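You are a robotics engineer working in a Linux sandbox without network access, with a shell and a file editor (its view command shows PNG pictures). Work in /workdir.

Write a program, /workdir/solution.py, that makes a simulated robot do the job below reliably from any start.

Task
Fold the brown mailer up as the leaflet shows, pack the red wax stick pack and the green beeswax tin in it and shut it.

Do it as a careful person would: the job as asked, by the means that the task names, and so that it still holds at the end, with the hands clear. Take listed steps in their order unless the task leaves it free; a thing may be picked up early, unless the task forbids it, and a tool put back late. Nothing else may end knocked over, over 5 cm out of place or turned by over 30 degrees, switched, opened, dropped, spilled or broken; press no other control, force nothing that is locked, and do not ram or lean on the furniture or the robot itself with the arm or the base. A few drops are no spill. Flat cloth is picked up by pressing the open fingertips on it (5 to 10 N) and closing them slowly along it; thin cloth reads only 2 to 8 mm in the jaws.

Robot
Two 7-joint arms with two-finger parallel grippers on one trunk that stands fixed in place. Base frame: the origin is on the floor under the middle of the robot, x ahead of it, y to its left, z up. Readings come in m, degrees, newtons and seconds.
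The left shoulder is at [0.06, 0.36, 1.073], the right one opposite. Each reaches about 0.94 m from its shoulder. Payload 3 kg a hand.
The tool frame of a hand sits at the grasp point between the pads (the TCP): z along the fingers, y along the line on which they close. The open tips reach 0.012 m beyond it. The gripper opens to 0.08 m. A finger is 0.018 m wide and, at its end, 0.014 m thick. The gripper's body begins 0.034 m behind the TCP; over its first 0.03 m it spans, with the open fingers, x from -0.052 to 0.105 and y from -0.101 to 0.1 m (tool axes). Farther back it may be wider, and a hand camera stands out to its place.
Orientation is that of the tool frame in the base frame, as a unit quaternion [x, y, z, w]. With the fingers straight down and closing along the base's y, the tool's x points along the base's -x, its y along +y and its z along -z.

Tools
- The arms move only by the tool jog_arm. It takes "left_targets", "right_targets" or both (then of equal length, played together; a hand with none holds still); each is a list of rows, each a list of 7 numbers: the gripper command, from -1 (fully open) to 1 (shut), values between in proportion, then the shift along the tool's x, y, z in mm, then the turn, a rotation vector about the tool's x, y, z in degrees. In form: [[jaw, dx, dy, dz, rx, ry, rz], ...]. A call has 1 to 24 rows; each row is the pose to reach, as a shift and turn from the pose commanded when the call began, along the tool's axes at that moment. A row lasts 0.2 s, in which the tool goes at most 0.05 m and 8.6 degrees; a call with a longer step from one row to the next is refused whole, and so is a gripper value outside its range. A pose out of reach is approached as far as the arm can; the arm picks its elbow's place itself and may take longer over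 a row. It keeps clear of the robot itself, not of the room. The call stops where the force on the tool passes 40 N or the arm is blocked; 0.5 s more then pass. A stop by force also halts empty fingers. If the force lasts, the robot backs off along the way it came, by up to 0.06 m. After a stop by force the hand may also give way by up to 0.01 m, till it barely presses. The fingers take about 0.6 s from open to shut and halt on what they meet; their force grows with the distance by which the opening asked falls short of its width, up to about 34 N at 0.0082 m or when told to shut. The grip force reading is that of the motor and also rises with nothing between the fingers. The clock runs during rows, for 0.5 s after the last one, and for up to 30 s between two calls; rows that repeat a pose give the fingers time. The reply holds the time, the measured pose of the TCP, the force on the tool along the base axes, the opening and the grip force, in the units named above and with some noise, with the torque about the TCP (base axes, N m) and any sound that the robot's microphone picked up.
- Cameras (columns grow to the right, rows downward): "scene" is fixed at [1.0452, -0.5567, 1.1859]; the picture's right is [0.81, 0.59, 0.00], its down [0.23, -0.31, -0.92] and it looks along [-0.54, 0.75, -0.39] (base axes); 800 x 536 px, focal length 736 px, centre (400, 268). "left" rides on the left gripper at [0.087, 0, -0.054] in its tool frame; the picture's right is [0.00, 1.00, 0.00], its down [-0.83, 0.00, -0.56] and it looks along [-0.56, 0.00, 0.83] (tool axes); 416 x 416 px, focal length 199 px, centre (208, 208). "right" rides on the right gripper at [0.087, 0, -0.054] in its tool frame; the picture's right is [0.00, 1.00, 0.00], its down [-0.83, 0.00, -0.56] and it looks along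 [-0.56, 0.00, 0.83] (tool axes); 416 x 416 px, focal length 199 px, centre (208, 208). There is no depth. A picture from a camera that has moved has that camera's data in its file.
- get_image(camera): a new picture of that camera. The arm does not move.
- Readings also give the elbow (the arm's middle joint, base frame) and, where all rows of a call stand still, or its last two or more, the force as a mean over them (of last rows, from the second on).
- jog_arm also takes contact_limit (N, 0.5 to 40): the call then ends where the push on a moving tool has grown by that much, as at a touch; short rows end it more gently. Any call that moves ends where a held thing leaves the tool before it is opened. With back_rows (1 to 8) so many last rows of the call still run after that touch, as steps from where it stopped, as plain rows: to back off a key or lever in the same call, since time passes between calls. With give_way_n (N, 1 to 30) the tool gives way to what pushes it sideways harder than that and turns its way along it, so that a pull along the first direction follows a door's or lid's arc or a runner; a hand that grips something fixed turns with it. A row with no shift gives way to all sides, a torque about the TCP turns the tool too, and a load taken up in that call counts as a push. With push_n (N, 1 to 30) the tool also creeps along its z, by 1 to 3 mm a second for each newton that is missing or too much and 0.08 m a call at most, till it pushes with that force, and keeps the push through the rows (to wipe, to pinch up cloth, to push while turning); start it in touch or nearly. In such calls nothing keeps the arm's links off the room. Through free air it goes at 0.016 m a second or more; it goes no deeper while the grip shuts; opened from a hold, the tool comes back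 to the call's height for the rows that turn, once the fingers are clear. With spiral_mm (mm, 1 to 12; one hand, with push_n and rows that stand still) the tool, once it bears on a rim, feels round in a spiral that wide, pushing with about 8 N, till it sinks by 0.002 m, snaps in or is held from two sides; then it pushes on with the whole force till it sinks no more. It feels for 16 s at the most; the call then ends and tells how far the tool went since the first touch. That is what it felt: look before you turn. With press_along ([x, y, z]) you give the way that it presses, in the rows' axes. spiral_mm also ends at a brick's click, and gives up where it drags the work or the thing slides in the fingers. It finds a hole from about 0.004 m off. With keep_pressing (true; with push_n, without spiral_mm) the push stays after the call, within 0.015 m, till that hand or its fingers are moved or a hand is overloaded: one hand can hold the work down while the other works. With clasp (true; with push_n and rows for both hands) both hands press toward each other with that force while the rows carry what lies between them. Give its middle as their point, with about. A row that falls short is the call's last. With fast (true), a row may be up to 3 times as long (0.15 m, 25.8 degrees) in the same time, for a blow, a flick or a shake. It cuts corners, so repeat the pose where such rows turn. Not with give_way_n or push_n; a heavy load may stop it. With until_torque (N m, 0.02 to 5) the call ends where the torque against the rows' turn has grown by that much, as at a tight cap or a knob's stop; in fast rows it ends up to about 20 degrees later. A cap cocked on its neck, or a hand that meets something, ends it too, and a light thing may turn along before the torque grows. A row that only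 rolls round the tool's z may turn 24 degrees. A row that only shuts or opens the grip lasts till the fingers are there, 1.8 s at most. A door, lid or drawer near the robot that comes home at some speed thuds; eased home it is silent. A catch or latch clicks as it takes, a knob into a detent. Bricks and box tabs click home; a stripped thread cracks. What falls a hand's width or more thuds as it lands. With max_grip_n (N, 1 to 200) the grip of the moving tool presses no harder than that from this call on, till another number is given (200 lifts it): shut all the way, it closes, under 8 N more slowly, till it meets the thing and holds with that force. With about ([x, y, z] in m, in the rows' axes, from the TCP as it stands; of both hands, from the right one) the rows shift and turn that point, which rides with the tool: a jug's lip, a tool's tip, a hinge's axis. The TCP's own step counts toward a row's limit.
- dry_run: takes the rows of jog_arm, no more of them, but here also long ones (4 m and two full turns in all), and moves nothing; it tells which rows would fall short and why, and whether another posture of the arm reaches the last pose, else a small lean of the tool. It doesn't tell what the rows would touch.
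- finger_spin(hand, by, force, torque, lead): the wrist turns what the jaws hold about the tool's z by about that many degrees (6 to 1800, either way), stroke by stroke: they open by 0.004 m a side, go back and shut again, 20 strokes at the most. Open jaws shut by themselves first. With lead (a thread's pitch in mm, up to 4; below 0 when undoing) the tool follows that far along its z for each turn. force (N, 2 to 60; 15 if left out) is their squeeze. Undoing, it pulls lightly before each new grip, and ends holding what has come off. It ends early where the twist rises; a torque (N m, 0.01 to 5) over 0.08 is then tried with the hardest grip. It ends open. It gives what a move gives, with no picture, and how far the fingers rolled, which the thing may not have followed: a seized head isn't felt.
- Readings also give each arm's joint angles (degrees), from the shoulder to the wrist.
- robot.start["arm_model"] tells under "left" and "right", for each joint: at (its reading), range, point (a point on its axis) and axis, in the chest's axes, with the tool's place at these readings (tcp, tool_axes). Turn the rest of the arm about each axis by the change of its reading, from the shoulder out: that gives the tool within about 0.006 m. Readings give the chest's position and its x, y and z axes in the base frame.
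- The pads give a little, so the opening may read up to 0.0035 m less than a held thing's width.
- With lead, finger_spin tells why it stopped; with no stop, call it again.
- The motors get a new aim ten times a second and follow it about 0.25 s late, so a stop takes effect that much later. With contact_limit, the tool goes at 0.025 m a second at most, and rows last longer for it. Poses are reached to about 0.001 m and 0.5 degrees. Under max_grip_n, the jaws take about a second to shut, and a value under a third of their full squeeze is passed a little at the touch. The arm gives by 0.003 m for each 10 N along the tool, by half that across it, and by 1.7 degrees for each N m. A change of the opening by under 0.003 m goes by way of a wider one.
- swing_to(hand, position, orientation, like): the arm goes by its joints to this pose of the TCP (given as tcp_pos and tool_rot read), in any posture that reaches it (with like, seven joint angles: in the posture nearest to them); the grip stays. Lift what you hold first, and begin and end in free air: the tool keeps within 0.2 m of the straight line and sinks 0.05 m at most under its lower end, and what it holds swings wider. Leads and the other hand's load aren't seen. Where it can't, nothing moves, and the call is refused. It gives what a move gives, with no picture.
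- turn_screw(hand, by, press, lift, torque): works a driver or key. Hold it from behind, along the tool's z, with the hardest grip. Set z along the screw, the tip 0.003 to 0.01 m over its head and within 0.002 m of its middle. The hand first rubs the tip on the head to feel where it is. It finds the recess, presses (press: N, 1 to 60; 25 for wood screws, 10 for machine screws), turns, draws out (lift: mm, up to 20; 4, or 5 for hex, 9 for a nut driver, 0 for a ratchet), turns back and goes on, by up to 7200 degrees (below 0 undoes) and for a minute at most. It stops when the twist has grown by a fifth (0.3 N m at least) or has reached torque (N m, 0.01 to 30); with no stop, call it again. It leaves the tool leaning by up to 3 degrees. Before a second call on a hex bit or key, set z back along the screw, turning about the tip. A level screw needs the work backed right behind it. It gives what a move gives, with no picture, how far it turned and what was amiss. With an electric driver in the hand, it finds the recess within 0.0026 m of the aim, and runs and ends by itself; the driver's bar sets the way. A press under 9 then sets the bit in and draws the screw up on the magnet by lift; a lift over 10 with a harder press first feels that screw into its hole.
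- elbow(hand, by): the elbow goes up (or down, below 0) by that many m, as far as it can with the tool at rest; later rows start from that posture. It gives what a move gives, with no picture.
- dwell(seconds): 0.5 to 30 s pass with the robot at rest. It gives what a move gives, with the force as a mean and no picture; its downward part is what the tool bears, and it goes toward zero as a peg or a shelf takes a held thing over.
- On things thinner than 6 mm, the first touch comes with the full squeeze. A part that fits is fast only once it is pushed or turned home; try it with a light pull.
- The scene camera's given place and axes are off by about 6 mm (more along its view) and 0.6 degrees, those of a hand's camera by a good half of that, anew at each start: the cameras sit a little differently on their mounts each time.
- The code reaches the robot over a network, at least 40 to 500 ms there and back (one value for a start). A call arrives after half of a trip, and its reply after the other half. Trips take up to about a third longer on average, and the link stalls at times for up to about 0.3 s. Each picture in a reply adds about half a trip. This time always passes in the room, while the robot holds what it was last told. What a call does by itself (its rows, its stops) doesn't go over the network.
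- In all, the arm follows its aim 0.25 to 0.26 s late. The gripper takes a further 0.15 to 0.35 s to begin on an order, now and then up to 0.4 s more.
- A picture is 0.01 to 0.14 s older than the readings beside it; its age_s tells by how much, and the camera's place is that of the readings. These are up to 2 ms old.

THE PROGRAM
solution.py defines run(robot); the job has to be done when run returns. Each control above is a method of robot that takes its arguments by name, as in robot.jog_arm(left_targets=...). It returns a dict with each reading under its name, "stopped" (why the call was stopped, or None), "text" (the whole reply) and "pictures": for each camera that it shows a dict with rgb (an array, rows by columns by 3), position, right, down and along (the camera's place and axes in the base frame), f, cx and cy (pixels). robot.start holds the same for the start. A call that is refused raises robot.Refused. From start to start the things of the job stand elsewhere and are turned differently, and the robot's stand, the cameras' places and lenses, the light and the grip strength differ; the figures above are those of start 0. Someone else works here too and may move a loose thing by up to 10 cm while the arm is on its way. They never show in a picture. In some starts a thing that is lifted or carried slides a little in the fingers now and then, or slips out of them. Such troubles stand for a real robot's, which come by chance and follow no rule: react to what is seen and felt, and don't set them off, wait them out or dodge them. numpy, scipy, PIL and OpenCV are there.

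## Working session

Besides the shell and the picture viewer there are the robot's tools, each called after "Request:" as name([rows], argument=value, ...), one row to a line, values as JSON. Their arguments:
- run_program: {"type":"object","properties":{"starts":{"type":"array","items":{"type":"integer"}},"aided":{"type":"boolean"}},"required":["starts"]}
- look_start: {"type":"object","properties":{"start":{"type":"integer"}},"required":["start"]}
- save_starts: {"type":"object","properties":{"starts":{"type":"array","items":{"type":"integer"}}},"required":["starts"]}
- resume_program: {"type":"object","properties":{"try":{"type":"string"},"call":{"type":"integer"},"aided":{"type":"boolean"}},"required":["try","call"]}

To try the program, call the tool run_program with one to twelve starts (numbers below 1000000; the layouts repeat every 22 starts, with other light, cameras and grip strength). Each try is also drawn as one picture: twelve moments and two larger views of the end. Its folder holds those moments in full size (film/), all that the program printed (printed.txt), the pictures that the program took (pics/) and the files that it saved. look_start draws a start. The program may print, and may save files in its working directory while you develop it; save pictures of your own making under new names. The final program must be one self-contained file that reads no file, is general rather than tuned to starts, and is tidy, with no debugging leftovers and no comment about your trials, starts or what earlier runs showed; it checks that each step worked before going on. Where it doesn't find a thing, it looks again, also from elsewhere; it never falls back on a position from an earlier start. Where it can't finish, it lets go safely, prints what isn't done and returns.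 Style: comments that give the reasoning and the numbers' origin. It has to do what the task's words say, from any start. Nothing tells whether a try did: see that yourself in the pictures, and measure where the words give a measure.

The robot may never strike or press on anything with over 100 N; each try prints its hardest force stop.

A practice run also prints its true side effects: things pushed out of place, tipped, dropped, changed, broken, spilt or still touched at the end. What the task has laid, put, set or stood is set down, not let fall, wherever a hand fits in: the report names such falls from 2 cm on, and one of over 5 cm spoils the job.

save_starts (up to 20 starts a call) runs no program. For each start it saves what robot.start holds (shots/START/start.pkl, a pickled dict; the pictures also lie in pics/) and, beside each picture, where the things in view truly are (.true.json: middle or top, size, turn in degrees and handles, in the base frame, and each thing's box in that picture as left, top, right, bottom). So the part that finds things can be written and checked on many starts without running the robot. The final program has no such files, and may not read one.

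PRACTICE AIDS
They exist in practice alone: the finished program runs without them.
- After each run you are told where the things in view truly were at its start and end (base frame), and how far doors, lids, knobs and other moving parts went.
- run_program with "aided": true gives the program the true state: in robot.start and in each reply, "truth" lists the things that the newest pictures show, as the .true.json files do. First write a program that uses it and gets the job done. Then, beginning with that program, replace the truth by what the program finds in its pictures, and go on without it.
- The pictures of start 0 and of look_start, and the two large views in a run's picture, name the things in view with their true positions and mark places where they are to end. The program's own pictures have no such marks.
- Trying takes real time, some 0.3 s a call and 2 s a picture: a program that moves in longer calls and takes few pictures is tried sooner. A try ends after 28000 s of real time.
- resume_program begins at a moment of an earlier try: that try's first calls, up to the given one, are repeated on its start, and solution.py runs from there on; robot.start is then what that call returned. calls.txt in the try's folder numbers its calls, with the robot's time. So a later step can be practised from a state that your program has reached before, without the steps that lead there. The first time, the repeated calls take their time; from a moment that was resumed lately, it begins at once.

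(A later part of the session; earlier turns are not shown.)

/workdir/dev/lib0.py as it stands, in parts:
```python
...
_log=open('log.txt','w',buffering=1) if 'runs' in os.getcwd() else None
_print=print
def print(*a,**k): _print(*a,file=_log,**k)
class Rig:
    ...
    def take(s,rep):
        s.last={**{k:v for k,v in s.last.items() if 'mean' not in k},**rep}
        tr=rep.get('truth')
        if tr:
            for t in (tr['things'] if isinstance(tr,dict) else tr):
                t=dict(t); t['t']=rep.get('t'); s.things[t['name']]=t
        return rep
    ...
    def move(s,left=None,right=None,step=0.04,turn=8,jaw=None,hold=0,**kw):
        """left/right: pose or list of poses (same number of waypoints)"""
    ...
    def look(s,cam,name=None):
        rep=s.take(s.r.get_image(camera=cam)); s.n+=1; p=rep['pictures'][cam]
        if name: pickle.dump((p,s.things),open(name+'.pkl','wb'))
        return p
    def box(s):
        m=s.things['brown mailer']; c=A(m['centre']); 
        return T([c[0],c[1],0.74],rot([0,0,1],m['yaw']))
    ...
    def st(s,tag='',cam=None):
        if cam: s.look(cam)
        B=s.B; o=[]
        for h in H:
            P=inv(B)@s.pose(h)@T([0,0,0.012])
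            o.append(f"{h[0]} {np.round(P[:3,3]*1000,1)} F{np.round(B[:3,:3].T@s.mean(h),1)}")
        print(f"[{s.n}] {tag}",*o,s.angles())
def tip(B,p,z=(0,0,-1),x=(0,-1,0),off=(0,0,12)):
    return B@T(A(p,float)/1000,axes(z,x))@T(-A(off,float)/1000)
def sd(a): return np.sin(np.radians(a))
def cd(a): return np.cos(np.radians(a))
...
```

```bash
/workdir/dev/L
```

```text
007_start1/ 16:11:56
[1] hi l [-58.1   1.5 121.9] F[ 0.5  0.6 -0.8] r [240.   25.4 121.7] F[ 0.1 -0.2  0.9]  | [0. 0. 1.] -96.0 t0
[2] near l [-60.3   0.3   6.6] F[-0.9 -0.2 -0.2] r [226.1  24.1  10.9] F[-0.3 -0.3 -0.1]  | [0. 0. 1.] -96.0 t0
[3] hold l [-60.4   0.2   6.7] F[0.3 0.  0. ] r [226.   24.2  11.1] F[0.2 0.3 0. ]  | [0. 0. 1.] -96.0 t0
[4] hold l [-60.4   0.3   6.7] F[-0.  -0.3 -0. ] r [226.   24.2  11.1] F[-0.1  0.2  0. ]  | [0. 0. 1.] -96.0 t0
[5] hold l [-60.4   0.2   6.7] F[ 0.   0.1 -0.1] r [226.1  24.2  11.1] F[ 0.  -0.1 -0.4]  | [0. 0. 1.] -96.0 t0
[6] down l [-60.   -0.2   3.3] F[-0.3  0.2  2.3] r [228.4  25.2   1.8] F[-0.  -0.1 -0. ]  | [0. 0. 1.] -96.0 t0
[8] press l [-59.8   0.1   3.1] F[-4.1 -6.  13.8] r [227.9  25.5   1.5] F[-0.2  0.1 -0.1]  | [0. 0. 1.] -96.0 t0
[9] x225 l [-59.7   0.2   3.1] F[-3.8 -5.4 14.3] r [224.3  24.6   0.2] F[-0.1 -0.1  0.2]  | [0. 0. 1.] -96.0 t0
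[10] x223 l [-59.7   0.3   3.1] F[-3.8 -5.  14.3] r [223.7  25.1   0.8] F[2.3 1.  0.4]  | [0. 0. 1.] -96.0 t0
[11] x222 l [-59.7   0.3   3.1] F[-3.6 -4.6 14.6] r [223.7  24.9   1. ] F[ 3.  1. -0.]  | [0. 0. 1.] -96.0 t0
[12] x221 l [-59.6   0.3   3.1] F[-4.  -5.  14.4] r [223.7  24.9   1.1] F[5.6 0.  0. ]  | [-0.  1.  1.] -96.0 t0
[13] up3 l [-59.7   0.3   3.1] F[-3.8 -5.1 14.3] r [223.9  24.8   3.5] F[5.9 0.6 0. ] ROW=1 | [-0.  1.  1.] -96.0 t0
[14] up6 l [-59.7   0.3   3.1] F[-3.7 -4.9 14.7] r [223.7  25.    7.7] F[7.4 1.2 0.1] RIW=1 ROW=2 RWT=1 | [-0.  1.  1.] -96.0 t0
[15] up10 l [-59.8   0.5   3.1] F[-4.7 -3.5 13.9] r [222.9  24.9  11.5] F[8.5 1.5 0.3] RIW=3 ROW=2 RWT=3 | [-0.  1.  1.] -96.0 t0
[16] up15 l [-59.9   0.5   3.1] F[-4.9 -3.6 14.7] r [221.7  24.9  16.7] F[9.  1.9 1.5] RIW=8 RWT=7 | [-0.  1.  1.] -96.0 t0
[17] up20 l [-60.    0.6   3.1] F[-5.1 -3.5 14.6] r [219.7  24.9  22.5] F[11.9  0.4  3. ] RIW=11 RWT=10 | [-0.  1.  1.] -96.0 t0
[18] up25 l [-61.   1.   3.] F[-6.9 -3.  14.9] r [214.9  25.1  28.4] F[14.3  0.9  5. ] RIW=14 RWT=12 | [-3.  1.  1.] -96.0 t0
[19] up30 l [-61.4   1.1   3. ] F[-7.5 -3.  14.4] r [211.4  25.6  34.3] F[15.6 -0.9  7.4] RIW=20 RWT=12 | [-3.  2.  1.] -96.0 t0
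  short right 11.2 0.8
[20] up30 l [-63.    1.7   3. ] F[-9.1 -3.  14.9] r [204.3  26.8  37.2] F[22.1 -0.6 14.7] RIW=36 RWT=2 | [-7.  2.  1.] -96.0 t0
[21] end l [-63.    1.7   3. ] F[-8.5 -3.6 14. ] r [204.3  26.8  37.2] F[22.  -1.3 14.3] RIW=36? RWT=2? | [-7.  2.  1.] -96.0 t0
[22] end l [-63.    1.7   3. ] F[-8.5 -3.6 14. ] r [204.3  26.8  37.2] F[22.  -1.3 14.3] RIW=36? RWT=2? | [-7.  2.  1.] -96.0 t0
```

```bash
cd /workdir/dev; cat > exp.py <<'E'
from lib0 import *
def run(robot):
    g=Rig(robot); B=g.B=g.box()
    zl=(0,-sd(18),-cd(18)); xl=(-1,1,0)
    # turn the left hand in two steps so that it goes the allowed way
    g.move(left=[tip(B,(-150,40,200),x=(-1,0,0)),tip(B,(-30,40,120),zl,(0,1,0))],right=tip(B,(35,-140,120)),jaw=1); g.st('hi')
    g.move(left=tip(B,(-10,28,12),zl,(0,1,0)),right=tip(B,(35,-124,8))); g.st('near')
    z=1.0
    g.move(left=tip(B,(-10,28,4.5),zl,(0,1,0)),right=tip(B,(35,-124,z)),step=0.001,hold=2); g.st('down')
    g.move(left=g.cmd['left'],hold=6,push_n=10,keep_pressing=True); g.st('press','scene')
    def at(r,a,lean=0,h=1.0):
        return tip(B,(35,-51.5-r*cd(a),1.5+r*sd(a)),(0,sd(lean),-cd(lean)),off=(-9,0,11.5))
    g.move(right=at(58.5,0),step=0.001,hold=3); g.st('edge')
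    for a in (10,20,30,45):
        g.move(right=at(58.5,a),step=0.003,hold=3); g.st(f'a{a}','right' if a==10 else None)
    g.move(right=at(75,45),step=0.003,hold=3); g.st('rel','scene')
    g.take(robot.dwell(seconds=10)); g.st('dwell')
E
```

```text
(no output)
```

Request:
run_program(starts=[1], aided=true)

```text
start 1: the program ran to its end; ended at 35 s after 14 calls; force stops 1, the hardest at 40 N; side effects: kit box is still touched; picture: runs/008_start1/film.png
truly, at the start (base frame, m): brown mailer middle [0.573, -0.139, 0.741], turned -96.0 degrees; red wax stick pack middle [0.559, 0.112, 0.748], turned 13.0 degrees; brown mailer inside top [0.577, -0.139, 0.743], turned -96.0 degrees; green beeswax tin middle [0.748, 0.023, 0.749], turned -171.0 degrees; brown mailer left inner wall middle [0.592, 0.046, 0.741], turned to -0.0 degrees (shut 90.0, open 0.0); brown mailer left wall top middle [0.589, 0.013, 0.741], turned to -0.0 degrees (shut 90.0, open 0.0); brown mailer right back ear middle [0.642, -0.254, 0.741], turned to 0.0 degrees (shut 90.0, open 0.0); brown mailer left front ear middle [0.504, -0.024, 0.741], turned to -0.0 degrees (shut 90.0, open 0.0); brown mailer left outer wall middle [0.585, -0.02, 0.741], turned to -0.0 degrees (shut 90.0, open 0.0); brown mailer right outer wall middle [0.561, -0.257, 0.741], turned to -0.0 degrees (shut 90.0, open 0.0); brown mailer right wall top middle [0.558, -0.291, 0.741], turned to -0.0 degrees (shut 90.0, open 0.0); brown mailer right inner wall middle [0.554, -0.324, 0.741], turned to -0.0 degrees (shut 90.0, open 0.0); brown mailer right lid wing middle [0.725, -0.254, 0.741], turned to 0.0 degrees (shut 90.0, open 0.0); brown mailer back wall middle [0.655, -0.147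, 0.741], turned to -0.0 degrees (shut 90.0, open 0.0); brown mailer right front ear middle [0.482, -0.238, 0.741], turned to -0.0 degrees (shut 90.0, open 0.0); brown mailer left back ear middle [0.664, -0.04, 0.741], turned to 0.0 degrees (shut 90.0, open 0.0)
truly, at the end (base frame, m): brown mailer middle [0.574, -0.139, 0.741], turned -96.0 degrees; red wax stick pack middle [0.559, 0.112, 0.748], turned 13.0 degrees; brown mailer inside top [0.578, -0.14, 0.743], turned -96.0 degrees; green beeswax tin middle [0.748, 0.023, 0.749], turned -171.0 degrees; brown mailer back wall middle [0.656, -0.148, 0.741], turned to -0.0 degrees (shut 90.0, open 0.0); brown mailer front wall middle [0.493, -0.131, 0.742], turned to 0.6 degrees (shut 90.0, open 0.0); brown mailer right front ear middle [0.483, -0.239, 0.742], turned to -0.0 degrees (shut 90.0, open 0.0); brown mailer left back ear middle [0.665, -0.04, 0.742], turned to 0.0 degrees (shut 90.0, open 0.0); brown mailer left outer wall middle [0.586, -0.021, 0.742], turned to 0.0 degrees (shut 90.0, open 0.0); brown mailer right back ear middle [0.643, -0.254, 0.742], turned to 0.0 degrees (shut 90.0, open 0.0); brown mailer lid middle [0.736, -0.155, 0.741], turned to 0.0 degrees (shut 90.0, open 0.0); brown mailer right outer wall middle [0.562, -0.258, 0.742], turned to 0.0 degrees (shut 90.0, open 0.0); brown mailer left wall top middle [0.589, 0.013, 0.742], turned to -0.0 degrees (shut 90.0, open 0.0); brown mailer left front ear middle [0.504, -0.025, 0.742], turned to 0.0 degrees (shut 90.0, open 0.0); brown mailer left lid wing middle [0.745, -0.057, 0.742], turned to 0.0 degrees (shut 90.0, open 0.0); brown mailer right wall top middle [0.559, -0.292, 0.742], turned to -0.0 degrees (shut 90.0, open 0.0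)
truly, parts that move: brown mailer left inner wall turns from 90 (shut) to 0 (open) degrees: -0 at the start, -0 to -0 on the way, -0 at the end; brown mailer left wall top turns from 90 (shut) to 0 (open) degrees: -0 at the start, -0 to -0 on the way, -0 at the end; brown mailer right back ear turns from 90 (shut) to 0 (open) degrees: 0 at the start, 0 to 0 on the way, 0 at the end; brown mailer left front ear turns from 90 (shut) to 0 (open) degrees: -0 at the start, -0 to -0 on the way, 0 at the end; brown mailer left outer wall turns from 90 (shut) to 0 (open) degrees: -0 at the start, -0 to -0 on the way, 0 at the end; brown mailer right outer wall turns from 90 (shut) to 0 (open) degrees: -0 at the start, -0 to -0 on the way, 0 at the end; brown mailer right wall top turns from 90 (shut) to 0 (open) degrees: -0 at the start, -0 to -0 on the way, -0 at the end; brown mailer right inner wall turns from 90 (shut) to 0 (open) degrees: -0 at the start, -0 to -0 on the way, -0 at the end
```

```bash
/workdir/dev/L
```

```text
008_start1/ 16:14:41
[1] hi l [-29.3  38.6 121. ] F[ 0.5  0.5 -0.6] r [  35.5 -139.8  122.1] F[ 0.1 -0.4  0.9]  | [0. 0. 1.] -96.0 t0
[2] near l [-11.   27.4  10.7] F[ 1.2 -0.5  0.3] r [  33.6 -124.5   11.1] F[-0.4  0.3  0.6]  | [0. 0. 1.] -96.0 t0
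[3] down l [-10.2  28.9   6. ] F[ 0.3 -0.1  2.4] r [  35.2 -124.4    0.9] F[-0.2 -0.  -0.4]  | [-0.  1.  1.] -96.0 t0
[5] press l [-10.2  28.8   5.8] F[-0.9  1.5  9.8] r [  35.2 -124.5    0.9] F[-0.   0.1 -0.2]  | [-0.  1.  1.] -96.0 t0
[6] edge l [-10.2  28.8   5.8] F[-0.4  2.2  9.2] r [  34.8 -120.5    1.2] F[ 1.2 -4.   0. ]  | [-0.  1.  1.] -96.0 t0
  stopped: stopped in row 6 (left hand): the force on the tool passed its limit at 40 N (the readings
[8] a10 l [-10.2  28.5   6. ] F[-0.8 -0.6 -0.6] r [  34.8 -118.9   10.5] F[-1.3  0.6 -0.1] FW=1? | [-0.  1.  1.] -96.0 t0
[9] a20 l [-10.4  28.7   6. ] F[-0.5 -0.2  0.6] r [  35.2 -116.5   21.2] F[-0.1 -0.2  0. ] FW=1 | [-0.  1.  1.] -96.0 t0
[10] a30 l [-10.3  28.7   6. ] F[-0.4  0.   0.8] r [  34.5 -112.4   30.8] F[ 0.1 -0.  -0.2] FW=1 | [-0.  1.  1.] -96.0 t0
  note: right hand out of reach, approached as far as the arm can: row 4 (row 4: the arm would meet the other arm; short by 0.005 m and 0.0 degrees)
  short right 10.6 0.4
[11] a45 l [-10.3  28.7   6. ] F[-0.3 -0.7  0.7] r [  35.5 -108.5   34. ] F[ 0.   0.7 -0.6] FW=1 | [-0.  1.  1.] -96.0 t0
[13] rel l [-10.3  28.7   6. ] F[-0.5 -0.1  0.8] r [  34.7 -112.6   53.3] F[ 0.6 -0.5 -0.3] FW=1? | [-0.  1.  1.] -96.0 t0
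[13] dwell l [-10.3  28.7   6. ] F[-0.3 -0.   0.5] r [  34.7 -112.6   53.3] F[-0.1 -0.   0. ] FW=1 | [-0.  1.  1.] -96.0 t0
```

```bash
cd /workdir/dev; python3 - <<'E'
s=open('lib0.py').read()
s=s.replace("""        tr=rep.get('truth')""","""        if _log: pickle.dump({k:v for k,v in rep.items() if k!='pictures'},_rec); _rec.flush()
        tr=rep.get('truth')""")
s=s.replace("_print=print","_rec=open('rec.pkl','wb') if _log else None\n_print=print")
open('lib0.py','w').write(s)
E
cat > exp.py <<'E'
from lib0 import *
def run(robot):
    g=Rig(robot); B=g.B=g.box()
    zl=(0,-sd(15),-cd(15)); xl=(0,1,0)
    g.move(left=[tip(B,(-100,100,200),x=(-1,0,0)),tip(B,(0,40,120),zl,xl)],right=tip(B,(35,-140,120)),jaw=1); g.st('hi')
    g.move(left=tip(B,(0,28,12),zl,xl),right=tip(B,(35,-124,8))); g.st('near')
    z=1.0
    g.move(left=tip(B,(0,28,4.5),zl,xl),right=tip(B,(35,-124,z)),step=0.001,hold=2); g.st('down')
    g.move(left=g.cmd['left'],hold=6,push_n=10,keep_pressing=True); g.st('press','scene')
    def at(r,a,lean=0,h=1.0):
        return tip(B,(35,-51.5-r*cd(a),1.5+r*sd(a)),(0,sd(lean),-cd(lean)),off=(-9,0,11.5))
    g.move(right=at(58.5,0),step=0.001,hold=3); g.st('edge','right')
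    for a in (10,20,30,45):
        g.move(right=at(58.5,a,a/4),step=0.003,hold=3); g.st(f'a{a}'); print(g.last['left_joint angles'])
    g.move(right=at(75,45,11),step=0.003,hold=3); g.st('rel','scene')
    g.take(robot.dwell(seconds=10)); g.st('dwell')
E
```

```text
(no output)
```

Request:
run_program(starts=[2], aided=true)

```text
start 2: the program ran to its end; ended at 35 s after 14 calls; force stops 0; side effects: kit box is still touched; picture: runs/009_start2/film.png
truly, at the start (base frame, m): brown mailer middle [0.564, -0.042, 0.741], turned -26.0 degrees; red wax stick pack middle [0.509, 0.257, 0.748], turned 48.0 degrees; brown mailer inside top [0.565, -0.038, 0.743], turned -26.0 degrees; green beeswax tin middle [0.392, 0.158, 0.749], turned 3.0 degrees; mailer leaflet middle [0.753, 0.262, 0.887], turned -43.0 degrees; brown mailer right front ear middle [0.625, -0.161, 0.741], turned to -0.0 degrees (shut 90.0, open 0.0); brown mailer right wall top middle [0.701, -0.109, 0.741], turned to -0.0 degrees (shut 90.0, open 0.0); brown mailer right outer wall middle [0.671, -0.094, 0.741], turned to -0.0 degrees (shut 90.0, open 0.0); brown mailer right inner wall middle [0.731, -0.123, 0.741], turned to -0.0 degrees (shut 90.0, open 0.0); brown mailer front wall middle [0.528, -0.115, 0.741], turned to 0.0 degrees (shut 90.0, open 0.0); brown mailer right back ear middle [0.696, -0.016, 0.741], turned to 0.0 degrees (shut 90.0, open 0.0); brown mailer back wall middle [0.6, 0.032, 0.741], turned to -0.0 degrees (shut 90.0, open 0.0); brown mailer tuck flap middle [0.668, 0.173, 0.741], turned to -0.0 degrees (shut 90.0, open 0.0); brown mailer left lid wing middle [0.546, 0.148, 0.741], turned to 0.0 degrees (shut 90.0, open 0.0);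 brown mailer right lid wing middle [0.724, 0.061, 0.741], turned to 0.0 degrees (shut 90.0, open 0.0); brown mailer left front ear middle [0.432, -0.067, 0.741], turned to -0.0 degrees (shut 90.0, open 0.0)
truly, at the end (base frame, m): brown mailer middle [0.565, -0.042, 0.741], turned -25.0 degrees; red wax stick pack middle [0.509, 0.257, 0.748], turned 48.0 degrees; brown mailer inside top [0.567, -0.038, 0.743], turned -25.0 degrees; green beeswax tin middle [0.392, 0.158, 0.749], turned 3.0 degrees; brown mailer back wall middle [0.6, 0.032, 0.742], turned to 0.1 degrees (shut 90.0, open 0.0); brown mailer front wall middle [0.531, -0.116, 0.742], turned to 0.6 degrees (shut 90.0, open 0.0); brown mailer right front ear middle [0.628, -0.161, 0.742], turned to -0.0 degrees (shut 90.0, open 0.0); brown mailer left back ear middle [0.503, 0.077, 0.742], turned to 0.0 degrees (shut 90.0, open 0.0); brown mailer right back ear middle [0.697, -0.015, 0.742], turned to 0.0 degrees (shut 90.0, open 0.0); brown mailer left outer wall middle [0.458, 0.009, 0.742], turned to 0.3 degrees (shut 90.0, open 0.0); brown mailer right outer wall middle [0.673, -0.093, 0.742], turned to 0.3 degrees (shut 90.0, open 0.0); brown mailer lid middle [0.635, 0.105, 0.742], turned to -0.1 degrees (shut 90.0, open 0.0); brown mailer left front ear middle [0.434, -0.069, 0.742], turned to 0.0 degrees (shut 90.0, open 0.0); brown mailer left wall top middle [0.427, 0.023, 0.742], turned to -0.0 degrees (shut 90.0, open 0.0); brown mailer right wall top middle [0.704, -0.107, 0.742], turned to -0.0 degrees (shut 90.0, open 0.0); brown mailer left lid wing middle [0.545, 0.147, 0.742], turned to 0.0 degrees (shut 90.0, open 0.0)
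truly, parts that move: brown mailer right front ear turns from 90 (shut) to 0 (open) degrees: -0 at the start, -0 to -0 on the way, -0 at the end; brown mailer right wall top turns from 90 (shut) to 0 (open) degrees: -0 at the start, -0 to -0 on the way, -0 at the end; brown mailer right outer wall turns from 90 (shut) to 0 (open) degrees: -0 at the start, -0 to 0.4 on the way, 0.3 at the end; brown mailer right inner wall turns from 90 (shut) to 0 (open) degrees: -0 at the start, -0 to -0 on the way, -0 at the end; brown mailer front wall turns from 90 (shut) to 0 (open) degrees: 0 at the start, 0 to 6.5 on the way, 0.6 at the end; brown mailer right back ear turns from 90 (shut) to 0 (open) degrees: 0 at the start, 0 to 0 on the way, 0 at the end; brown mailer back wall turns from 90 (shut) to 0 (open) degrees: -0 at the start, -0 to 3.6 on the way, 0.1 at the end; brown mailer tuck flap turns from 90 (shut) to 0 (open) degrees: -0 at the start, -0 to -0 on the way, -0 at the end
```

```bash
/workdir/dev/L
```

```text
009_start2/ 16:17:35
[1] hi l [  0.4  39.7 120.8] F[ 0.1  0.2 -0.4] r [  35.4 -140.1  119.6] F[-0.3  0.6 -0.1]  | [0. 0. 1.] -26.0 t0
[2] near l [ 0.4 28.3 10.7] F[-0.4 -0.8 -0.4] r [  34.9 -124.2    7.8] F[0.  0.1 0.4]  | [0. 0. 1.] -26.0 t0
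[3] down l [-0.3 28.2  5.8] F[-1.   0.1  2.4] r [  35.1 -123.7    1.1] F[-0.1  0.3 -0.2]  | [0. 0. 1.] -26.0 t0
[5] press l [ 0.4 27.7  5.3] F[-2.3  1.5 10.5] r [  34.9 -123.6    1.3] F[ 0.7 -0.  -0.7]  | [0. 0. 1.] -26.0 t0
[7] edge l [ 0.6 27.9  5.3] F[-2.8  1.2 11. ] r [  35.1 -121.1    0.3] F[ 0.2 -5.   0.8]  | [0. 0. 1.] -26.0 t0
[8] a10 l [ 0.8 28.6  5.6] F[-1.7  2.9  9.7] r [  35.2 -120.    10. ] F[ 0.9 -4.9 -0.6] BW=1 FW=5 | [1. 0. 3.] -26.0 t1
[9.6, 47.2, 24.6, 105.8, -6.5, 29.4, -83.2]
[9] a20 l [ 1.1 29.4  6.1] F[-0.9  3.4  9.2] r [  35.4 -118.3   18.6] F[-0.3 -6.1 -0.8] BW=4 FW=6 | [0. 1. 5.] -25.0 t4
[9.5, 47.1, 24.7, 105.9, -6.5, 29.3, -83.2]
[10] a30 l [ 0.3 28.6  5.4] F[-1.8  3.2  8.4] r [  35.4 -110.7   29.2] F[ 0.1 -0.1  0.3] FW=1 | [0. 1. 1.] -25.0 t0
[9.6, 47.2, 24.7, 105.8, -6.6, 29.4, -83.2]
[11] a45 l [ 0.4 28.5  5.4] F[-2.   3.2  9. ] r [  34.7 -102.1   39.9] F[0.2 0.3 0.1] FW=1 | [1. 0. 1.] -25.0 t0
[9.6, 47.2, 24.7, 105.8, -6.6, 29.4, -83.2]
[13] rel l [ 0.4 28.4  5.4] F[-2.2  2.2  8.9] r [  35.5 -113.5   51.9] F[ 0.6 -0.5  0.7] FW=1? | [1. 0. 1.] -25.0 t0
[13] dwell l [ 0.6 28.1  5.4] F[-1.3  2.9  8.9] r [  35.4 -113.6   51.9] F[ 0.  -0.   0.1] FW=1 | [1. 0. 1.] -25.0 t0
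```

```bash
cd /workdir/dev; cat > exp.py <<'E'
from lib0 import *
def run(robot):
    g=Rig(robot); B=g.B=g.box()
    zl=(0,-sd(15),-cd(15)); xl=(0,1,0)
    g.move(left=[tip(B,(-100,100,200),x=(-1,0,0)),tip(B,(0,40,120),zl,xl)],right=tip(B,(35,-140,120)),jaw=1); g.st('hi')
    g.move(left=tip(B,(0,0,12),zl,xl),right=tip(B,(35,-124,8))); g.st('near')
    z=1.0
    g.move(left=tip(B,(0,0,4.5),zl,xl),right=tip(B,(35,-124,z)),step=0.001,hold=2); g.st('down')
    g.move(left=g.cmd['left'],hold=6,push_n=15,keep_pressing=True); g.st('press','scene')
    def at(r,a,lean=0,h=1.0):
        return tip(B,(35,-51.5-r*cd(a),1.5+r*sd(a)),(0,sd(lean),-cd(lean)),off=(-9,0,11))
    g.move(right=at(58,0),step=0.001,hold=3); g.st('edge','right')
    for a in (10,20,30,40,50,60):
        g.move(right=at(58 if a<45 else 56,a,max(0,a-30)/2),step=0.003,hold=6); g.st(f'a{a}')
    g.move(right=[at(54,50,15),at(54,40,15),at(54,30,15),at(70,20,15)],step=0.003,hold=3); g.st('rel','scene')
    g.take(robot.dwell(seconds=10)); g.st('dwell')
E
```

```text
(no output)
```

Request:
run_program(starts=[2], aided=true)

```text
start 2: the program ran to its end; ended at 45 s after 16 calls; force stops 0; side effects: kit box is still touched; picture: runs/010_start2/film.png
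truly, at the start (base frame, m): brown mailer middle [0.564, -0.042, 0.741], turned -26.0 degrees; red wax stick pack middle [0.509, 0.257, 0.748], turned 48.0 degrees; brown mailer inside top [0.565, -0.038, 0.743], turned -26.0 degrees; green beeswax tin middle [0.392, 0.158, 0.749], turned 3.0 degrees; mailer leaflet middle [0.753, 0.262, 0.887], turned -43.0 degrees; brown mailer right front ear middle [0.625, -0.161, 0.741], turned to -0.0 degrees (shut 90.0, open 0.0); brown mailer right wall top middle [0.701, -0.109, 0.741], turned to -0.0 degrees (shut 90.0, open 0.0); brown mailer right outer wall middle [0.671, -0.094, 0.741], turned to -0.0 degrees (shut 90.0, open 0.0); brown mailer right inner wall middle [0.731, -0.123, 0.741], turned to -0.0 degrees (shut 90.0, open 0.0); brown mailer front wall middle [0.528, -0.115, 0.741], turned to 0.0 degrees (shut 90.0, open 0.0); brown mailer right back ear middle [0.696, -0.016, 0.741], turned to 0.0 degrees (shut 90.0, open 0.0); brown mailer back wall middle [0.6, 0.032, 0.741], turned to -0.0 degrees (shut 90.0, open 0.0); brown mailer tuck flap middle [0.668, 0.173, 0.741], turned to -0.0 degrees (shut 90.0, open 0.0); brown mailer left lid wing middle [0.546, 0.148, 0.741], turned to 0.0 degrees (shut 90.0, open 0.0); brown mailer right lid wing middle [0.724, 0.061, 0.741], turned to 0.0 degrees (shut 90.0, open 0.0); brown mailer left front ear middle [0.432, -0.067, 0.741], turned to -0.0 degrees (shut 90.0, open 0.0)
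truly, at the end (base frame, m): brown mailer middle [0.565, -0.042, 0.741], turned -26.0 degrees; red wax stick pack middle [0.509, 0.257, 0.748], turned 48.0 degrees; green beeswax tin middle [0.392, 0.158, 0.749], turned 3.0 degrees; brown mailer front wall middle [0.529, -0.116, 0.741], turned to 0.0 degrees (shut 90.0, open 0.0); brown mailer back wall middle [0.6, 0.032, 0.741], turned to 0.0 degrees (shut 90.0, open 0.0); brown mailer right front ear middle [0.627, -0.161, 0.742], turned to 0.0 degrees (shut 90.0, open 0.0); brown mailer right outer wall middle [0.672, -0.093, 0.741], turned to 0.0 degrees (shut 90.0, open 0.0); brown mailer left outer wall middle [0.457, 0.009, 0.741], turned to 0.0 degrees (shut 90.0, open 0.0); brown mailer right back ear middle [0.696, -0.016, 0.741], turned to 0.0 degrees (shut 90.0, open 0.0); brown mailer left back ear middle [0.503, 0.077, 0.742], turned to 0.0 degrees (shut 90.0, open 0.0); brown mailer left front ear middle [0.433, -0.068, 0.742], turned to 0.0 degrees (shut 90.0, open 0.0); brown mailer right wall top middle [0.702, -0.108, 0.742], turned to -0.0 degrees (shut 90.0, open 0.0); brown mailer left wall top middle [0.427, 0.024, 0.742], turned to -0.0 degrees (shut 90.0, open 0.0); brown mailer lid middle [0.635, 0.105, 0.741], turned to -0.0 degrees (shut 90.0, open 0.0); brown mailer right inner wall middle [0.732, -0.122, 0.742], turned to -0.0 degrees (shut 90.0, open 0.0); brown mailer left inner wall middle [0.397, 0.038, 0.742], turned to -0.0 degrees (shut 90.0, open 0.0)
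truly, parts that move: brown mailer right front ear turns from 90 (shut) to 0 (open) degrees: -0 at the start, -0 to -0 on the way, 0 at the end; brown mailer right wall top turns from 90 (shut) to 0 (open) degrees: -0 at the start, -0 to -0 on the way, -0 at the end; brown mailer right outer wall turns from 90 (shut) to 0 (open) degrees: -0 at the start, -0 to -0 on the way, 0 at the end; brown mailer right inner wall turns from 90 (shut) to 0 (open) degrees: -0 at the start, -0 to -0 on the way, -0 at the end; brown mailer front wall turns from 90 (shut) to 0 (open) degrees: 0 at the start, 0 to 7.6 on the way, 0 at the end; brown mailer right back ear turns from 90 (shut) to 0 (open) degrees: 0 at the start, 0 to 0 on the way, 0 at the end; brown mailer back wall turns from 90 (shut) to 0 (open) degrees: -0 at the start, -0 to -0 on the way, 0 at the end; brown mailer tuck flap turns from 90 (shut) to 0 (open) degrees: -0 at the start, -0 to -0 on the way, -0 at the end
```

```bash
/workdir/dev/L
```

```text
010_start2/ 16:20:36
[1] hi l [ -0.1  40.4 120.1] F[ 0.3  0.4 -0.8] r [  34.9 -140.1  119.5] F[-0.2  0.7 -0.2]  | [0. 0. 1.] -26.0 t0
[2] near l [-0.1  0.1 11.2] F[ 1.5  0.1 -0.4] r [  35.  -124.4    8.4] F[-0.3  0.6  0. ]  | [0. 0. 1.] -26.0 t0
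[3] down l [0.3 0.2 5.6] F[-0.4 -0.3  2.1] r [  35.6 -124.2    0.7] F[ 0.2 -0.2 -0.2]  | [0. 0. 1.] -26.0 t0
[5] press l [ 0.7 -0.   5.3] F[-5.   3.1 15.5] r [  35.4 -124.2    0.9] F[0.3 0.  0.1]  | [0. 0. 1.] -26.0 t0
[7] edge l [0.8 0.  5.3] F[-4.6  4.  15.6] r [  34.7 -121.3    0.4] F[-0.4 -7.   1.8]  | [0. 0. 1.] -26.0 t0
[8] a10 l [1.1 0.1 5.3] F[-3.1  2.4 14.9] r [  35.4 -120.2    9.3] F[ 0.5 -5.9 -0.9] FW=8 | [0. 0. 1.] -26.0 t0
[9] a20 l [1.2 0.3 5.3] F[-2.6  2.6 14.7] r [  35.2 -115.    20.2] F[-0.2 -0.   0.3]  | [1. 0. 1.] -26.0 t0
[10] a30 l [1.2 0.2 5.3] F[-2.4  2.6 14.8] r [  35.1 -110.9   29.4] F[ 0.2 -0.1 -0. ]  | [1. 0. 1.] -26.0 t0
[11] a40 l [1.2 0.2 5.3] F[-2.8  2.6 14.8] r [  34.9 -104.9   37.6] F[0. 0. 0.]  | [1. 0. 1.] -26.0 t0
[12] a50 l [1.2 0.2 5.3] F[-2.3  2.6 14.7] r [ 34.5 -96.   41.7] F[ 0.1  0.1 -0. ]  | [1. 0. 1.] -26.0 t0
[13] a60 l [1.3 0.1 5.3] F[-2.3  2.5 14.7] r [ 35.5 -88.3  46.6] F[ 0.1 -0.1 -0.1]  | [1. 0. 1.] -26.0 t0
[15] rel l [1.4 0.2 5.3] F[-2.   2.6 14.6] r [  35.2 -125.1   22.4] F[-0.3 -0.  -1.1]  | [1. 0. 1.] -26.0 t0
[15] dwell l [1.4 0.1 5.3] F[-2.1  2.3 14.7] r [  35.1 -125.1   22.3] F[ 0.1 -0.1 -0. ]  | [1. 0. 1.] -26.0 t0
```

```bash
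cd /workdir/dev; cat > exp.py <<'E'
from lib0 import *
def run(robot):
    g=Rig(robot); B=g.B=g.box()
    zl=(0,-sd(15),-cd(15)); xl=(0,1,0)
    g.move(left=[tip(B,(-100,100,200),x=(-1,0,0)),tip(B,(0,40,120),zl,xl)],right=tip(B,(35,-140,120)),jaw=1); g.st('hi')
    g.move(left=tip(B,(0,0,12),zl,xl),right=tip(B,(35,-124,8))); g.st('near')
    z=1.0
    g.move(left=tip(B,(0,0,4.5),zl,xl),right=tip(B,(35,-124,z)),step=0.001,hold=2); g.st('down')
    g.move(left=g.cmd['left'],hold=6,push_n=22,keep_pressing=True); g.st('press','scene')
    def at(r,a,lean=0,h=1.0):
        return tip(B,(35,-51.5-r*cd(a),1.0+r*sd(a)),(0,sd(lean),-cd(lean)),off=(-9,0,12))
    g.move(right=at(56,0),step=0.001,hold=2); g.st('edge','right')
    for a in (10,20,30,40,50,60):
        g.move(right=at(56,a,0),step=0.006,hold=1); g.st(f'a{a}')
    g.move(right=[at(56,50),at(56,40),at(56,30),at(70,20)],step=0.003,hold=3); g.st('rel','scene')
    g.take(robot.dwell(seconds=10)); g.st('dwell')
E
```

```text
(no output)
```

Request:
run_program(starts=[2], aided=true)

```text
start 2: the program ran to its end; ended at 37 s after 16 calls; force stops 0; side effects: kit box is still touched; picture: runs/011_start2/film.png
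truly, at the start (base frame, m): brown mailer middle [0.564, -0.042, 0.741], turned -26.0 degrees; red wax stick pack middle [0.509, 0.257, 0.748], turned 48.0 degrees; brown mailer inside top [0.565, -0.038, 0.743], turned -26.0 degrees; green beeswax tin middle [0.392, 0.158, 0.749], turned 3.0 degrees; mailer leaflet middle [0.753, 0.262, 0.887], turned -43.0 degrees; brown mailer right front ear middle [0.625, -0.161, 0.741], turned to -0.0 degrees (shut 90.0, open 0.0); brown mailer right wall top middle [0.701, -0.109, 0.741], turned to -0.0 degrees (shut 90.0, open 0.0); brown mailer right outer wall middle [0.671, -0.094, 0.741], turned to -0.0 degrees (shut 90.0, open 0.0); brown mailer right inner wall middle [0.731, -0.123, 0.741], turned to -0.0 degrees (shut 90.0, open 0.0); brown mailer front wall middle [0.528, -0.115, 0.741], turned to 0.0 degrees (shut 90.0, open 0.0); brown mailer right back ear middle [0.696, -0.016, 0.741], turned to 0.0 degrees (shut 90.0, open 0.0); brown mailer back wall middle [0.6, 0.032, 0.741], turned to -0.0 degrees (shut 90.0, open 0.0); brown mailer tuck flap middle [0.668, 0.173, 0.741], turned to -0.0 degrees (shut 90.0, open 0.0); brown mailer left lid wing middle [0.546, 0.148, 0.741], turned to 0.0 degrees (shut 90.0, open 0.0); brown mailer right lid wing middle [0.724, 0.061, 0.741], turned to 0.0 degrees (shut 90.0, open 0.0); brown mailer left front ear middle [0.432, -0.067, 0.741], turned to -0.0 degrees (shut 90.0, open 0.0)
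truly, at the end (base frame, m): brown mailer middle [0.566, -0.042, 0.741], turned -25.0 degrees; red wax stick pack middle [0.509, 0.257, 0.748], turned 48.0 degrees; green beeswax tin middle [0.392, 0.158, 0.749], turned 3.0 degrees; brown mailer front wall middle [0.532, -0.113, 0.754], turned to 25.0 degrees (shut 90.0, open 0.0); brown mailer back wall middle [0.601, 0.032, 0.742], turned to 0.0 degrees (shut 90.0, open 0.0); brown mailer right front ear middle [0.63, -0.158, 0.754], turned to 0.0 degrees (shut 90.0, open 0.0); brown mailer right outer wall middle [0.673, -0.093, 0.742], turned to 0.0 degrees (shut 90.0, open 0.0); brown mailer left outer wall middle [0.458, 0.009, 0.742], turned to 0.0 degrees (shut 90.0, open 0.0); brown mailer right back ear middle [0.697, -0.015, 0.742], turned to 0.0 degrees (shut 90.0, open 0.0); brown mailer left back ear middle [0.503, 0.077, 0.742], turned to 0.0 degrees (shut 90.0, open 0.0); brown mailer left front ear middle [0.435, -0.066, 0.754], turned to 0.0 degrees (shut 90.0, open 0.0); brown mailer right wall top middle [0.704, -0.107, 0.742], turned to -0.0 degrees (shut 90.0, open 0.0); brown mailer left wall top middle [0.428, 0.023, 0.742], turned to -0.0 degrees (shut 90.0, open 0.0); brown mailer lid middle [0.635, 0.105, 0.742], turned to -0.0 degrees (shut 90.0, open 0.0); brown mailer right inner wall middle [0.734, -0.122, 0.742], turned to -0.0 degrees (shut 90.0, open 0.0); brown mailer left inner wall middle [0.398, 0.038, 0.742], turned to -0.0 degrees (shut 90.0, open 0.0)
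truly, parts that move: brown mailer right front ear turns from 90 (shut) to 0 (open) degrees: -0 at the start, -0 to -0 on the way, 0 at the end; brown mailer right wall top turns from 90 (shut) to 0 (open) degrees: -0 at the start, -0 to -0 on the way, -0 at the end; brown mailer right outer wall turns from 90 (shut) to 0 (open) degrees: -0 at the start, -0 to -0 on the way, 0 at the end; brown mailer right inner wall turns from 90 (shut) to 0 (open) degrees: -0 at the start, -0 to -0 on the way, -0 at the end; brown mailer front wall turns from 90 (shut) to 0 (open) degrees: 0 at the start, 0 to 55.6 on the way, 25 at the end; brown mailer right back ear turns from 90 (shut) to 0 (open) degrees: 0 at the start, 0 to 0 on the way, 0 at the end; brown mailer back wall turns from 90 (shut) to 0 (open) degrees: -0 at the start, -0 to -0 on the way, 0 at the end; brown mailer tuck flap turns from 90 (shut) to 0 (open) degrees: -0 at the start, -0 to -0 on the way, -0 at the end
```

```bash
/workdir/dev/L
```

```text
011_start2/ 16:23:36
[1] hi l [  0.4  39.7 120.8] F[ 0.1  0.2 -0.4] r [  35.4 -140.1  119.6] F[-0.3  0.6 -0.1]  | [0. 0. 1.] -26.0 t0
[2] near l [-0.2  0.1 11.3] F[-0.6 -1.1  0.1] r [  33.9 -123.7    8.5] F[-0.4  0.2  0.8]  | [0. 0. 1.] -26.0 t0
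[3] down l [-0.2  0.1  5.8] F[-0.8 -0.1  1.7] r [  35.6 -124.     1.2] F[-0.1  0.2 -0.2]  | [0. 0. 1.] -26.0 t0
[5] press l [ 0.4 -0.2  5.4] F[-8.1  4.3 21.2] r [  34.7 -124.2    0.8] F[ 0.7 -0.  -0.7]  | [0. 0. 1.] -26.0 t0
[7] edge l [ 0.6 -0.3  5.2] F[-7.9  3.7 21.6] r [  34.9 -121.3    0.4] F[  0.  -10.1   2.1]  | [0. 0. 1.] -26.0 t0
[8] a10 l [1.4 0.3 4.9] F[-7.5  5.4 21.3] r [  35.7 -120.1    9.4] F[ 1.7 -9.2 -1.1] FW=8 | [1. 0. 1.] -26.0 t0
[9] a20 l [1.4 0.4 4.9] F[-6.7  5.  20.4] r [  35.3 -118.1   18. ] F[  0.6 -10.8   0.4] FW=16 | [1. 0. 1.] -26.0 t0
[10] a30 l [1.7 0.8 4.9] F[-6.6  5.1 21.4] r [  35.7 -114.    27.5] F[  1.3 -11.6   1.7] FW=25 | [1. 0. 1.] -26.0 t0
[11] a40 l [1.8 1.1 5.3] F[-5.   5.8 20.6] r [  35.7 -108.2   37.4] F[  0.5 -11.1   3.5] FW=35 | [1. 0. 1.] -25.0 t0
[12] a50 l [1.8 1.1 5.3] F[-5.3  5.9 19.1] r [  35.7 -101.    45.6] F[  0.  -11.4   6.8] FW=45 | [2. 1. 1.] -25.0 t0
[13] a60 l [1.9 1.1 5.3] F[-4.8  5.3 20.3] r [ 35.6 -91.9  52.4] F[-1.5 -9.9  8.4] FW=56 | [2. 1. 1.] -25.0 t0
[15] rel l [2.  1.2 5.3] F[-5.   4.9 20.4] r [  34.4 -126.2   24.6] F[0.3 1.2 0.2] FW=25? | [2. 1. 1.] -25.0 t0
[15] dwell l [2.3 0.8 5.3] F[-4.5  5.2 20.4] r [  34.4 -126.2   24.6] F[-0.  0.  0.] FW=25 | [2. 1. 1.] -25.0 t0
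```

```bash
cd /workdir/dev; cat > exp.py <<'E'
from lib0 import *
def run(robot):
    g=Rig(robot); g.look('scene'); B=g.B=g.box(); g.st('start')
    zl=(0,-sd(15),-cd(15)); xl=(0,1,0)
    def at(r,a,lean):
        # inner tip corner on the wall's outer face
        return tip(B,(35,-51.5-r*cd(a)-1.5*sd(a),1.5+r*sd(a)-1.5*cd(a)),(0,sd(lean),-cd(lean)),off=(-9,0,12))
    g.move(left=[tip(B,(0,0,20),zl,xl),tip(B,(0,40,12),zl,xl)],right=tip(B,(35,-126,8),(0,sd(15),-cd(15))))
    g.move(left=tip(B,(0,40,4.5),zl,xl),step=0.001,hold=2)
    g.move(left=g.cmd['left'],hold=6,push_n=22,keep_pressing=True); g.st('press','scene')
    g.move(right=[tip(B,(35,-116,8),(0,sd(15),-cd(15))),at(56,30,15),at(56,45,25),at(54,60,30)],step=0.006); g.st('60')
    g.move(right=[at(52,75,30),at(50,90,30)],step=0.006,hold=4); g.st('90')
    g.move(right=[at(50,75,30),at(50,60,30),at(50,45,25)],step=0.006,hold=1); g.st('rel')
    g.move(left=[tip(B,(0,40,20),zl,xl),tip(B,(0,100,12),zl,xl)])
    g.move(left=tip(B,(0,100,4.5),zl,xl),step=0.001,hold=2)
    g.move(left=g.cmd['left'],hold=6,push_n=15,keep_pressing=True); g.st('press','scene')
    for top in (105,120,135,150,165):
        g.move(right=[at(50,a,30) for a in range(60,top+1,15)],step=0.006,hold=4); g.st(f'{top}')
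        g.move(right=[at(50,a,30) for a in range(top,top-61,-15)],step=0.006,hold=1); g.st('rel')
    g.take(robot.dwell(seconds=30)); g.st('dwell','scene')
E
```

```text
(no output)
```

Request:
resume_program(try="011_start2", call=16, aided=true)

```text
start 2: the program ran to its end; ended at 131 s after 26 calls; force stops 1, the hardest at 40 N; side effects: kit box back is still touched; picture: runs/012_start2/film.png
truly, at the start (base frame, m): brown mailer middle [0.564, -0.042, 0.741], turned -26.0 degrees; red wax stick pack middle [0.509, 0.257, 0.748], turned 48.0 degrees; brown mailer inside top [0.565, -0.038, 0.743], turned -26.0 degrees; green beeswax tin middle [0.392, 0.158, 0.749], turned 3.0 degrees; mailer leaflet middle [0.753, 0.262, 0.887], turned -43.0 degrees; brown mailer right front ear middle [0.625, -0.161, 0.741], turned to -0.0 degrees (shut 90.0, open 0.0); brown mailer right wall top middle [0.701, -0.109, 0.741], turned to -0.0 degrees (shut 90.0, open 0.0); brown mailer right outer wall middle [0.671, -0.094, 0.741], turned to -0.0 degrees (shut 90.0, open 0.0); brown mailer right inner wall middle [0.731, -0.123, 0.741], turned to -0.0 degrees (shut 90.0, open 0.0); brown mailer front wall middle [0.528, -0.115, 0.741], turned to 0.0 degrees (shut 90.0, open 0.0); brown mailer right back ear middle [0.696, -0.016, 0.741], turned to 0.0 degrees (shut 90.0, open 0.0); brown mailer back wall middle [0.6, 0.032, 0.741], turned to -0.0 degrees (shut 90.0, open 0.0); brown mailer tuck flap middle [0.668, 0.173, 0.741], turned to -0.0 degrees (shut 90.0, open 0.0); brown mailer left lid wing middle [0.546, 0.148, 0.741], turned to 0.0 degrees (shut 90.0, open 0.0); brown mailer right lid wing middle [0.724, 0.061, 0.741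], turned to 0.0 degrees (shut 90.0, open 0.0); brown mailer left front ear middle [0.432, -0.067, 0.741], turned to -0.0 degrees (shut 90.0, open 0.0)
truly, at the end (base frame, m): brown mailer middle [0.577, -0.027, 0.741], turned -24.0 degrees; red wax stick pack middle [0.509, 0.257, 0.748], turned 48.0 degrees; brown mailer inside top [0.578, -0.024, 0.743], turned -24.0 degrees; green beeswax tin middle [0.392, 0.158, 0.749], turned 3.0 degrees; brown mailer back wall middle [0.61, 0.048, 0.741], turned to -0.0 degrees (shut 90.0, open 0.0); brown mailer front wall middle [0.544, -0.102, 0.742], turned to 0.2 degrees (shut 90.0, open 0.0); brown mailer lid middle [0.642, 0.121, 0.741], turned to 0.1 degrees (shut 90.0, open 0.0); brown mailer right front ear middle [0.643, -0.144, 0.742], turned to 0.0 degrees (shut 90.0, open 0.0); brown mailer left back ear middle [0.51, 0.089, 0.742], turned to 0.2 degrees (shut 90.0, open 0.0); brown mailer right back ear middle [0.707, 0.003, 0.742], turned to 0.2 degrees (shut 90.0, open 0.0); brown mailer left lid wing middle [0.551, 0.161, 0.742], turned to 0.2 degrees (shut 90.0, open 0.0); brown mailer right outer wall middle [0.686, -0.075, 0.742], turned to 0.0 degrees (shut 90.0, open 0.0); brown mailer right lid wing middle [0.733, 0.082, 0.742], turned to 0.1 degrees (shut 90.0, open 0.0); brown mailer left front ear middle [0.446, -0.058, 0.742], turned to 0.0 degrees (shut 90.0, open 0.0); brown mailer left outer wall middle [0.468, 0.02, 0.742], turned to 0.0 degrees (shut 90.0, open 0.0); brown mailer tuck flap middle [0.672, 0.192, 0.742], turned to 0.1 degrees (shut 90.0, open 0.0)
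truly, parts that move: brown mailer right front ear turns from 90 (shut) to 0 (open) degrees: -0 at the start, -0 to -0 on the way, 0 at the end; brown mailer right wall top turns from 90 (shut) to 0 (open) degrees: -0 at the start, -0 to 0.1 on the way, 0 at the end; brown mailer right outer wall turns from 90 (shut) to 0 (open) degrees: -0 at the start, -0 to -0 on the way, 0 at the end; brown mailer right inner wall turns from 90 (shut) to 0 (open) degrees: -0 at the start, -0 to -0 on the way, -0 at the end; brown mailer front wall turns from 90 (shut) to 0 (open) degrees: 0 at the start, 0 to 0.3 on the way, 0.2 at the end; brown mailer right back ear turns from 90 (shut) to 0 (open) degrees: 0 at the start, 0 to 0.2 on the way, 0.2 at the end; brown mailer back wall turns from 90 (shut) to 0 (open) degrees: -0 at the start, -0 to 0.1 on the way, -0 at the end; brown mailer tuck flap turns from 90 (shut) to 0 (open) degrees: -0 at the start, -0 to 0.1 on the way, 0.1 at the end
```

```bash
/workdir/dev/L
```

```text
012_start2/ 16:28:41
[1] start l [ 0.6 -4.7  5.6] F[ 0.3  0.4 -0.3] r [  33.2 -131.8   24.6] F[ 0.1 -1.2 -0.8]  | [0. 0. 1.] -25.0 t0
[5] press l [ 0.9 39.7  5. ] F[-6.6  4.3 22.4] r [  35.1 -125.6    8.8] F[-0.8 -0.2  0.2]  | [ 1. -0.  1.] -25.0 t0
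[6] 60 l [ 1.1 39.6  5. ] F[-6.6  2.6 21.9] r [ 35.3 -87.7  43. ] F[-0.4  0.4  0.7]  | [ 1. -0.  1.] -25.0 t0
[7] 90 l [ 1.3 39.6  5. ] F[-6.5  3.4 21.9] r [ 34.8 -60.8  47.4] F[ 0.2 -0.  -0.1]  | [ 1. -0.  1.] -25.0 t0
[8] rel l [ 1.3 39.5  5. ] F[-5.6  2.8 21.1] r [ 34.9 -96.4  32.6] F[-0.3  0.7 -0.1]  | [ 1. -0.  1.] -25.0 t0
[12] press l [ 1.1 97.6  5. ] F[-5.7 -4.2 17.9] r [ 34.9 -96.6  32.5] F[-0.9  0.1 -0.9]  | [ 5. 13.  2.] -24.0 t0
[13] 105 l [ 1.1 97.8  5.4] F[-3.5 -4.8 17.7] r [ 34.9 -47.8  46.5] F[0.1 0.  0.1]  | [ 5. 13.  2.] -24.0 t0
[14] rel l [ 1.1 97.8  5.4] F[-3.7 -4.1 18.6] r [ 35.2 -95.4  31.3] F[-0.2  1.2  0.4]  | [ 5. 13.  2.] -24.0 t0
[15] 120 l [ 1.1 97.9  5.4] F[-3.  -4.8 17.6] r [ 35.  -35.9  41.5] F[0.  0.1 0.1]  | [ 5. 13.  2.] -24.0 t0
[16] rel l [ 1.1 97.9  5.4] F[-2.6 -4.9 17.9] r [ 35.4 -85.9  39.9] F[-0.1 -0.  -0.6]  | [ 5. 13.  2.] -24.0 t0
[17] 135 l [ 1.2 98.   5.4] F[-3.  -4.4 17.4] r [ 34.7 -25.3  33.5] F[-0.3 -0.1 -0.1]  | [ 5. 13.  1.] -24.0 t0
[18] rel l [ 1.2 98.   5.4] F[-3.4 -4.9 16.6] r [ 35.  -73.6  44.9] F[-0.2 -0.2  0.2]  | [ 5. 13.  1.] -24.0 t0
[20] 150 l [ 1.2 98.1  5.4] F[-2.8 -4.1 17.3] r [ 34.3 -17.4  23.3] F[0.2 0.  0.2]  | [ 5. 13.  1.] -24.0 t0
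[21] rel l [ 1.2 98.1  5.4] F[-2.8 -4.9 17.5] r [ 34.7 -61.1  47.4] F[ 0.1 -0.2  0.8]  | [ 5. 13.  1.] -24.0 t0
[23] 165 l [ 1.3 98.2  5.4] F[-2.8 -4.5 17.3] r [ 35.1 -11.5  11.2] F[ 0.1 -0.1 -0.1]  | [ 5. 13.  1.] -24.0 t0
[24] rel l [ 1.3 98.2  5.4] F[-3.2 -5.  16.4] r [ 34.8 -47.9  45.7] F[ 0.2  0.6 -0.3]  | [ 5. 13.  1.] -24.0 t0
[25] dwell l [ 1.4 98.4  5.2] F[-2.9 -3.2 17.5] r [ 34.7 -47.9  45.7] F[-0.3 -0.5 -0.6]  | [ 5. 15.  1.] -24.0 t0
```

```bash
cd /workdir/runs; for d in 009_start2 011_start2 012_start2; do echo $d; ls -l --time-style=full-iso $d | awk '{print $7,$9}' | cut -c1-8,19- | tr '\n' ';'; echo; done; head -30 012_start2/calls.txt | tr '\n' ';'; cat 012_start2/printed.txt | head
```

```text
009_start2
 ;00:00:00 calls.txt;16:17:32 film;00:00:00 film.png;16:17:02 log.txt;16:16:45 pics;16:15:52 printed.txt;16:17:02 rec.pkl;16:15:51 solution.py;
011_start2
 ;00:00:00 calls.txt;16:23:34 film;00:00:00 film.png;16:23:07 log.txt;16:22:50 pics;16:22:03 printed.txt;16:23:07 rec.pkl;16:22:01 solution.py;
012_start2
 ;00:00:00 calls.txt;16:28:38 film;00:00:00 film.png;16:28:05 log.txt;16:28:05 pics;16:24:43 printed.txt;16:28:05 rec.pkl;16:24:42 solution.py;
1 4.7 s jog_arm;2 5.9 s jog_arm;3 8.5 s jog_arm;4 9.6 s jog_arm;5 9.7 s get_image;6 12.4 s jog_arm;7 12.5 s get_image;8 13.8 s jog_arm;9 15.0 s jog_arm;10 16.2 s jog_arm;11 17.5 s jog_arm;12 18.7 s jog_arm;13 20.0 s jog_arm;14 24.8 s jog_arm;15 24.9 s get_image;16 35.6 s dwell;17 35.7 s get_image;18 37.2 s jog_arm;19 39.9 s jog_arm;20 41.9 s jog_arm;21 42.0 s get_image;22 45.2 s jog_arm;23 47.9 s jog_arm;24 50.3 s jog_arm;25 51.5 s jog_arm;26 54.2 s jog_arm;27 56.2 s jog_arm;28 56.3 s get_image;29 60.0 s jog_arm;30 63.5 s jog_arm;
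```

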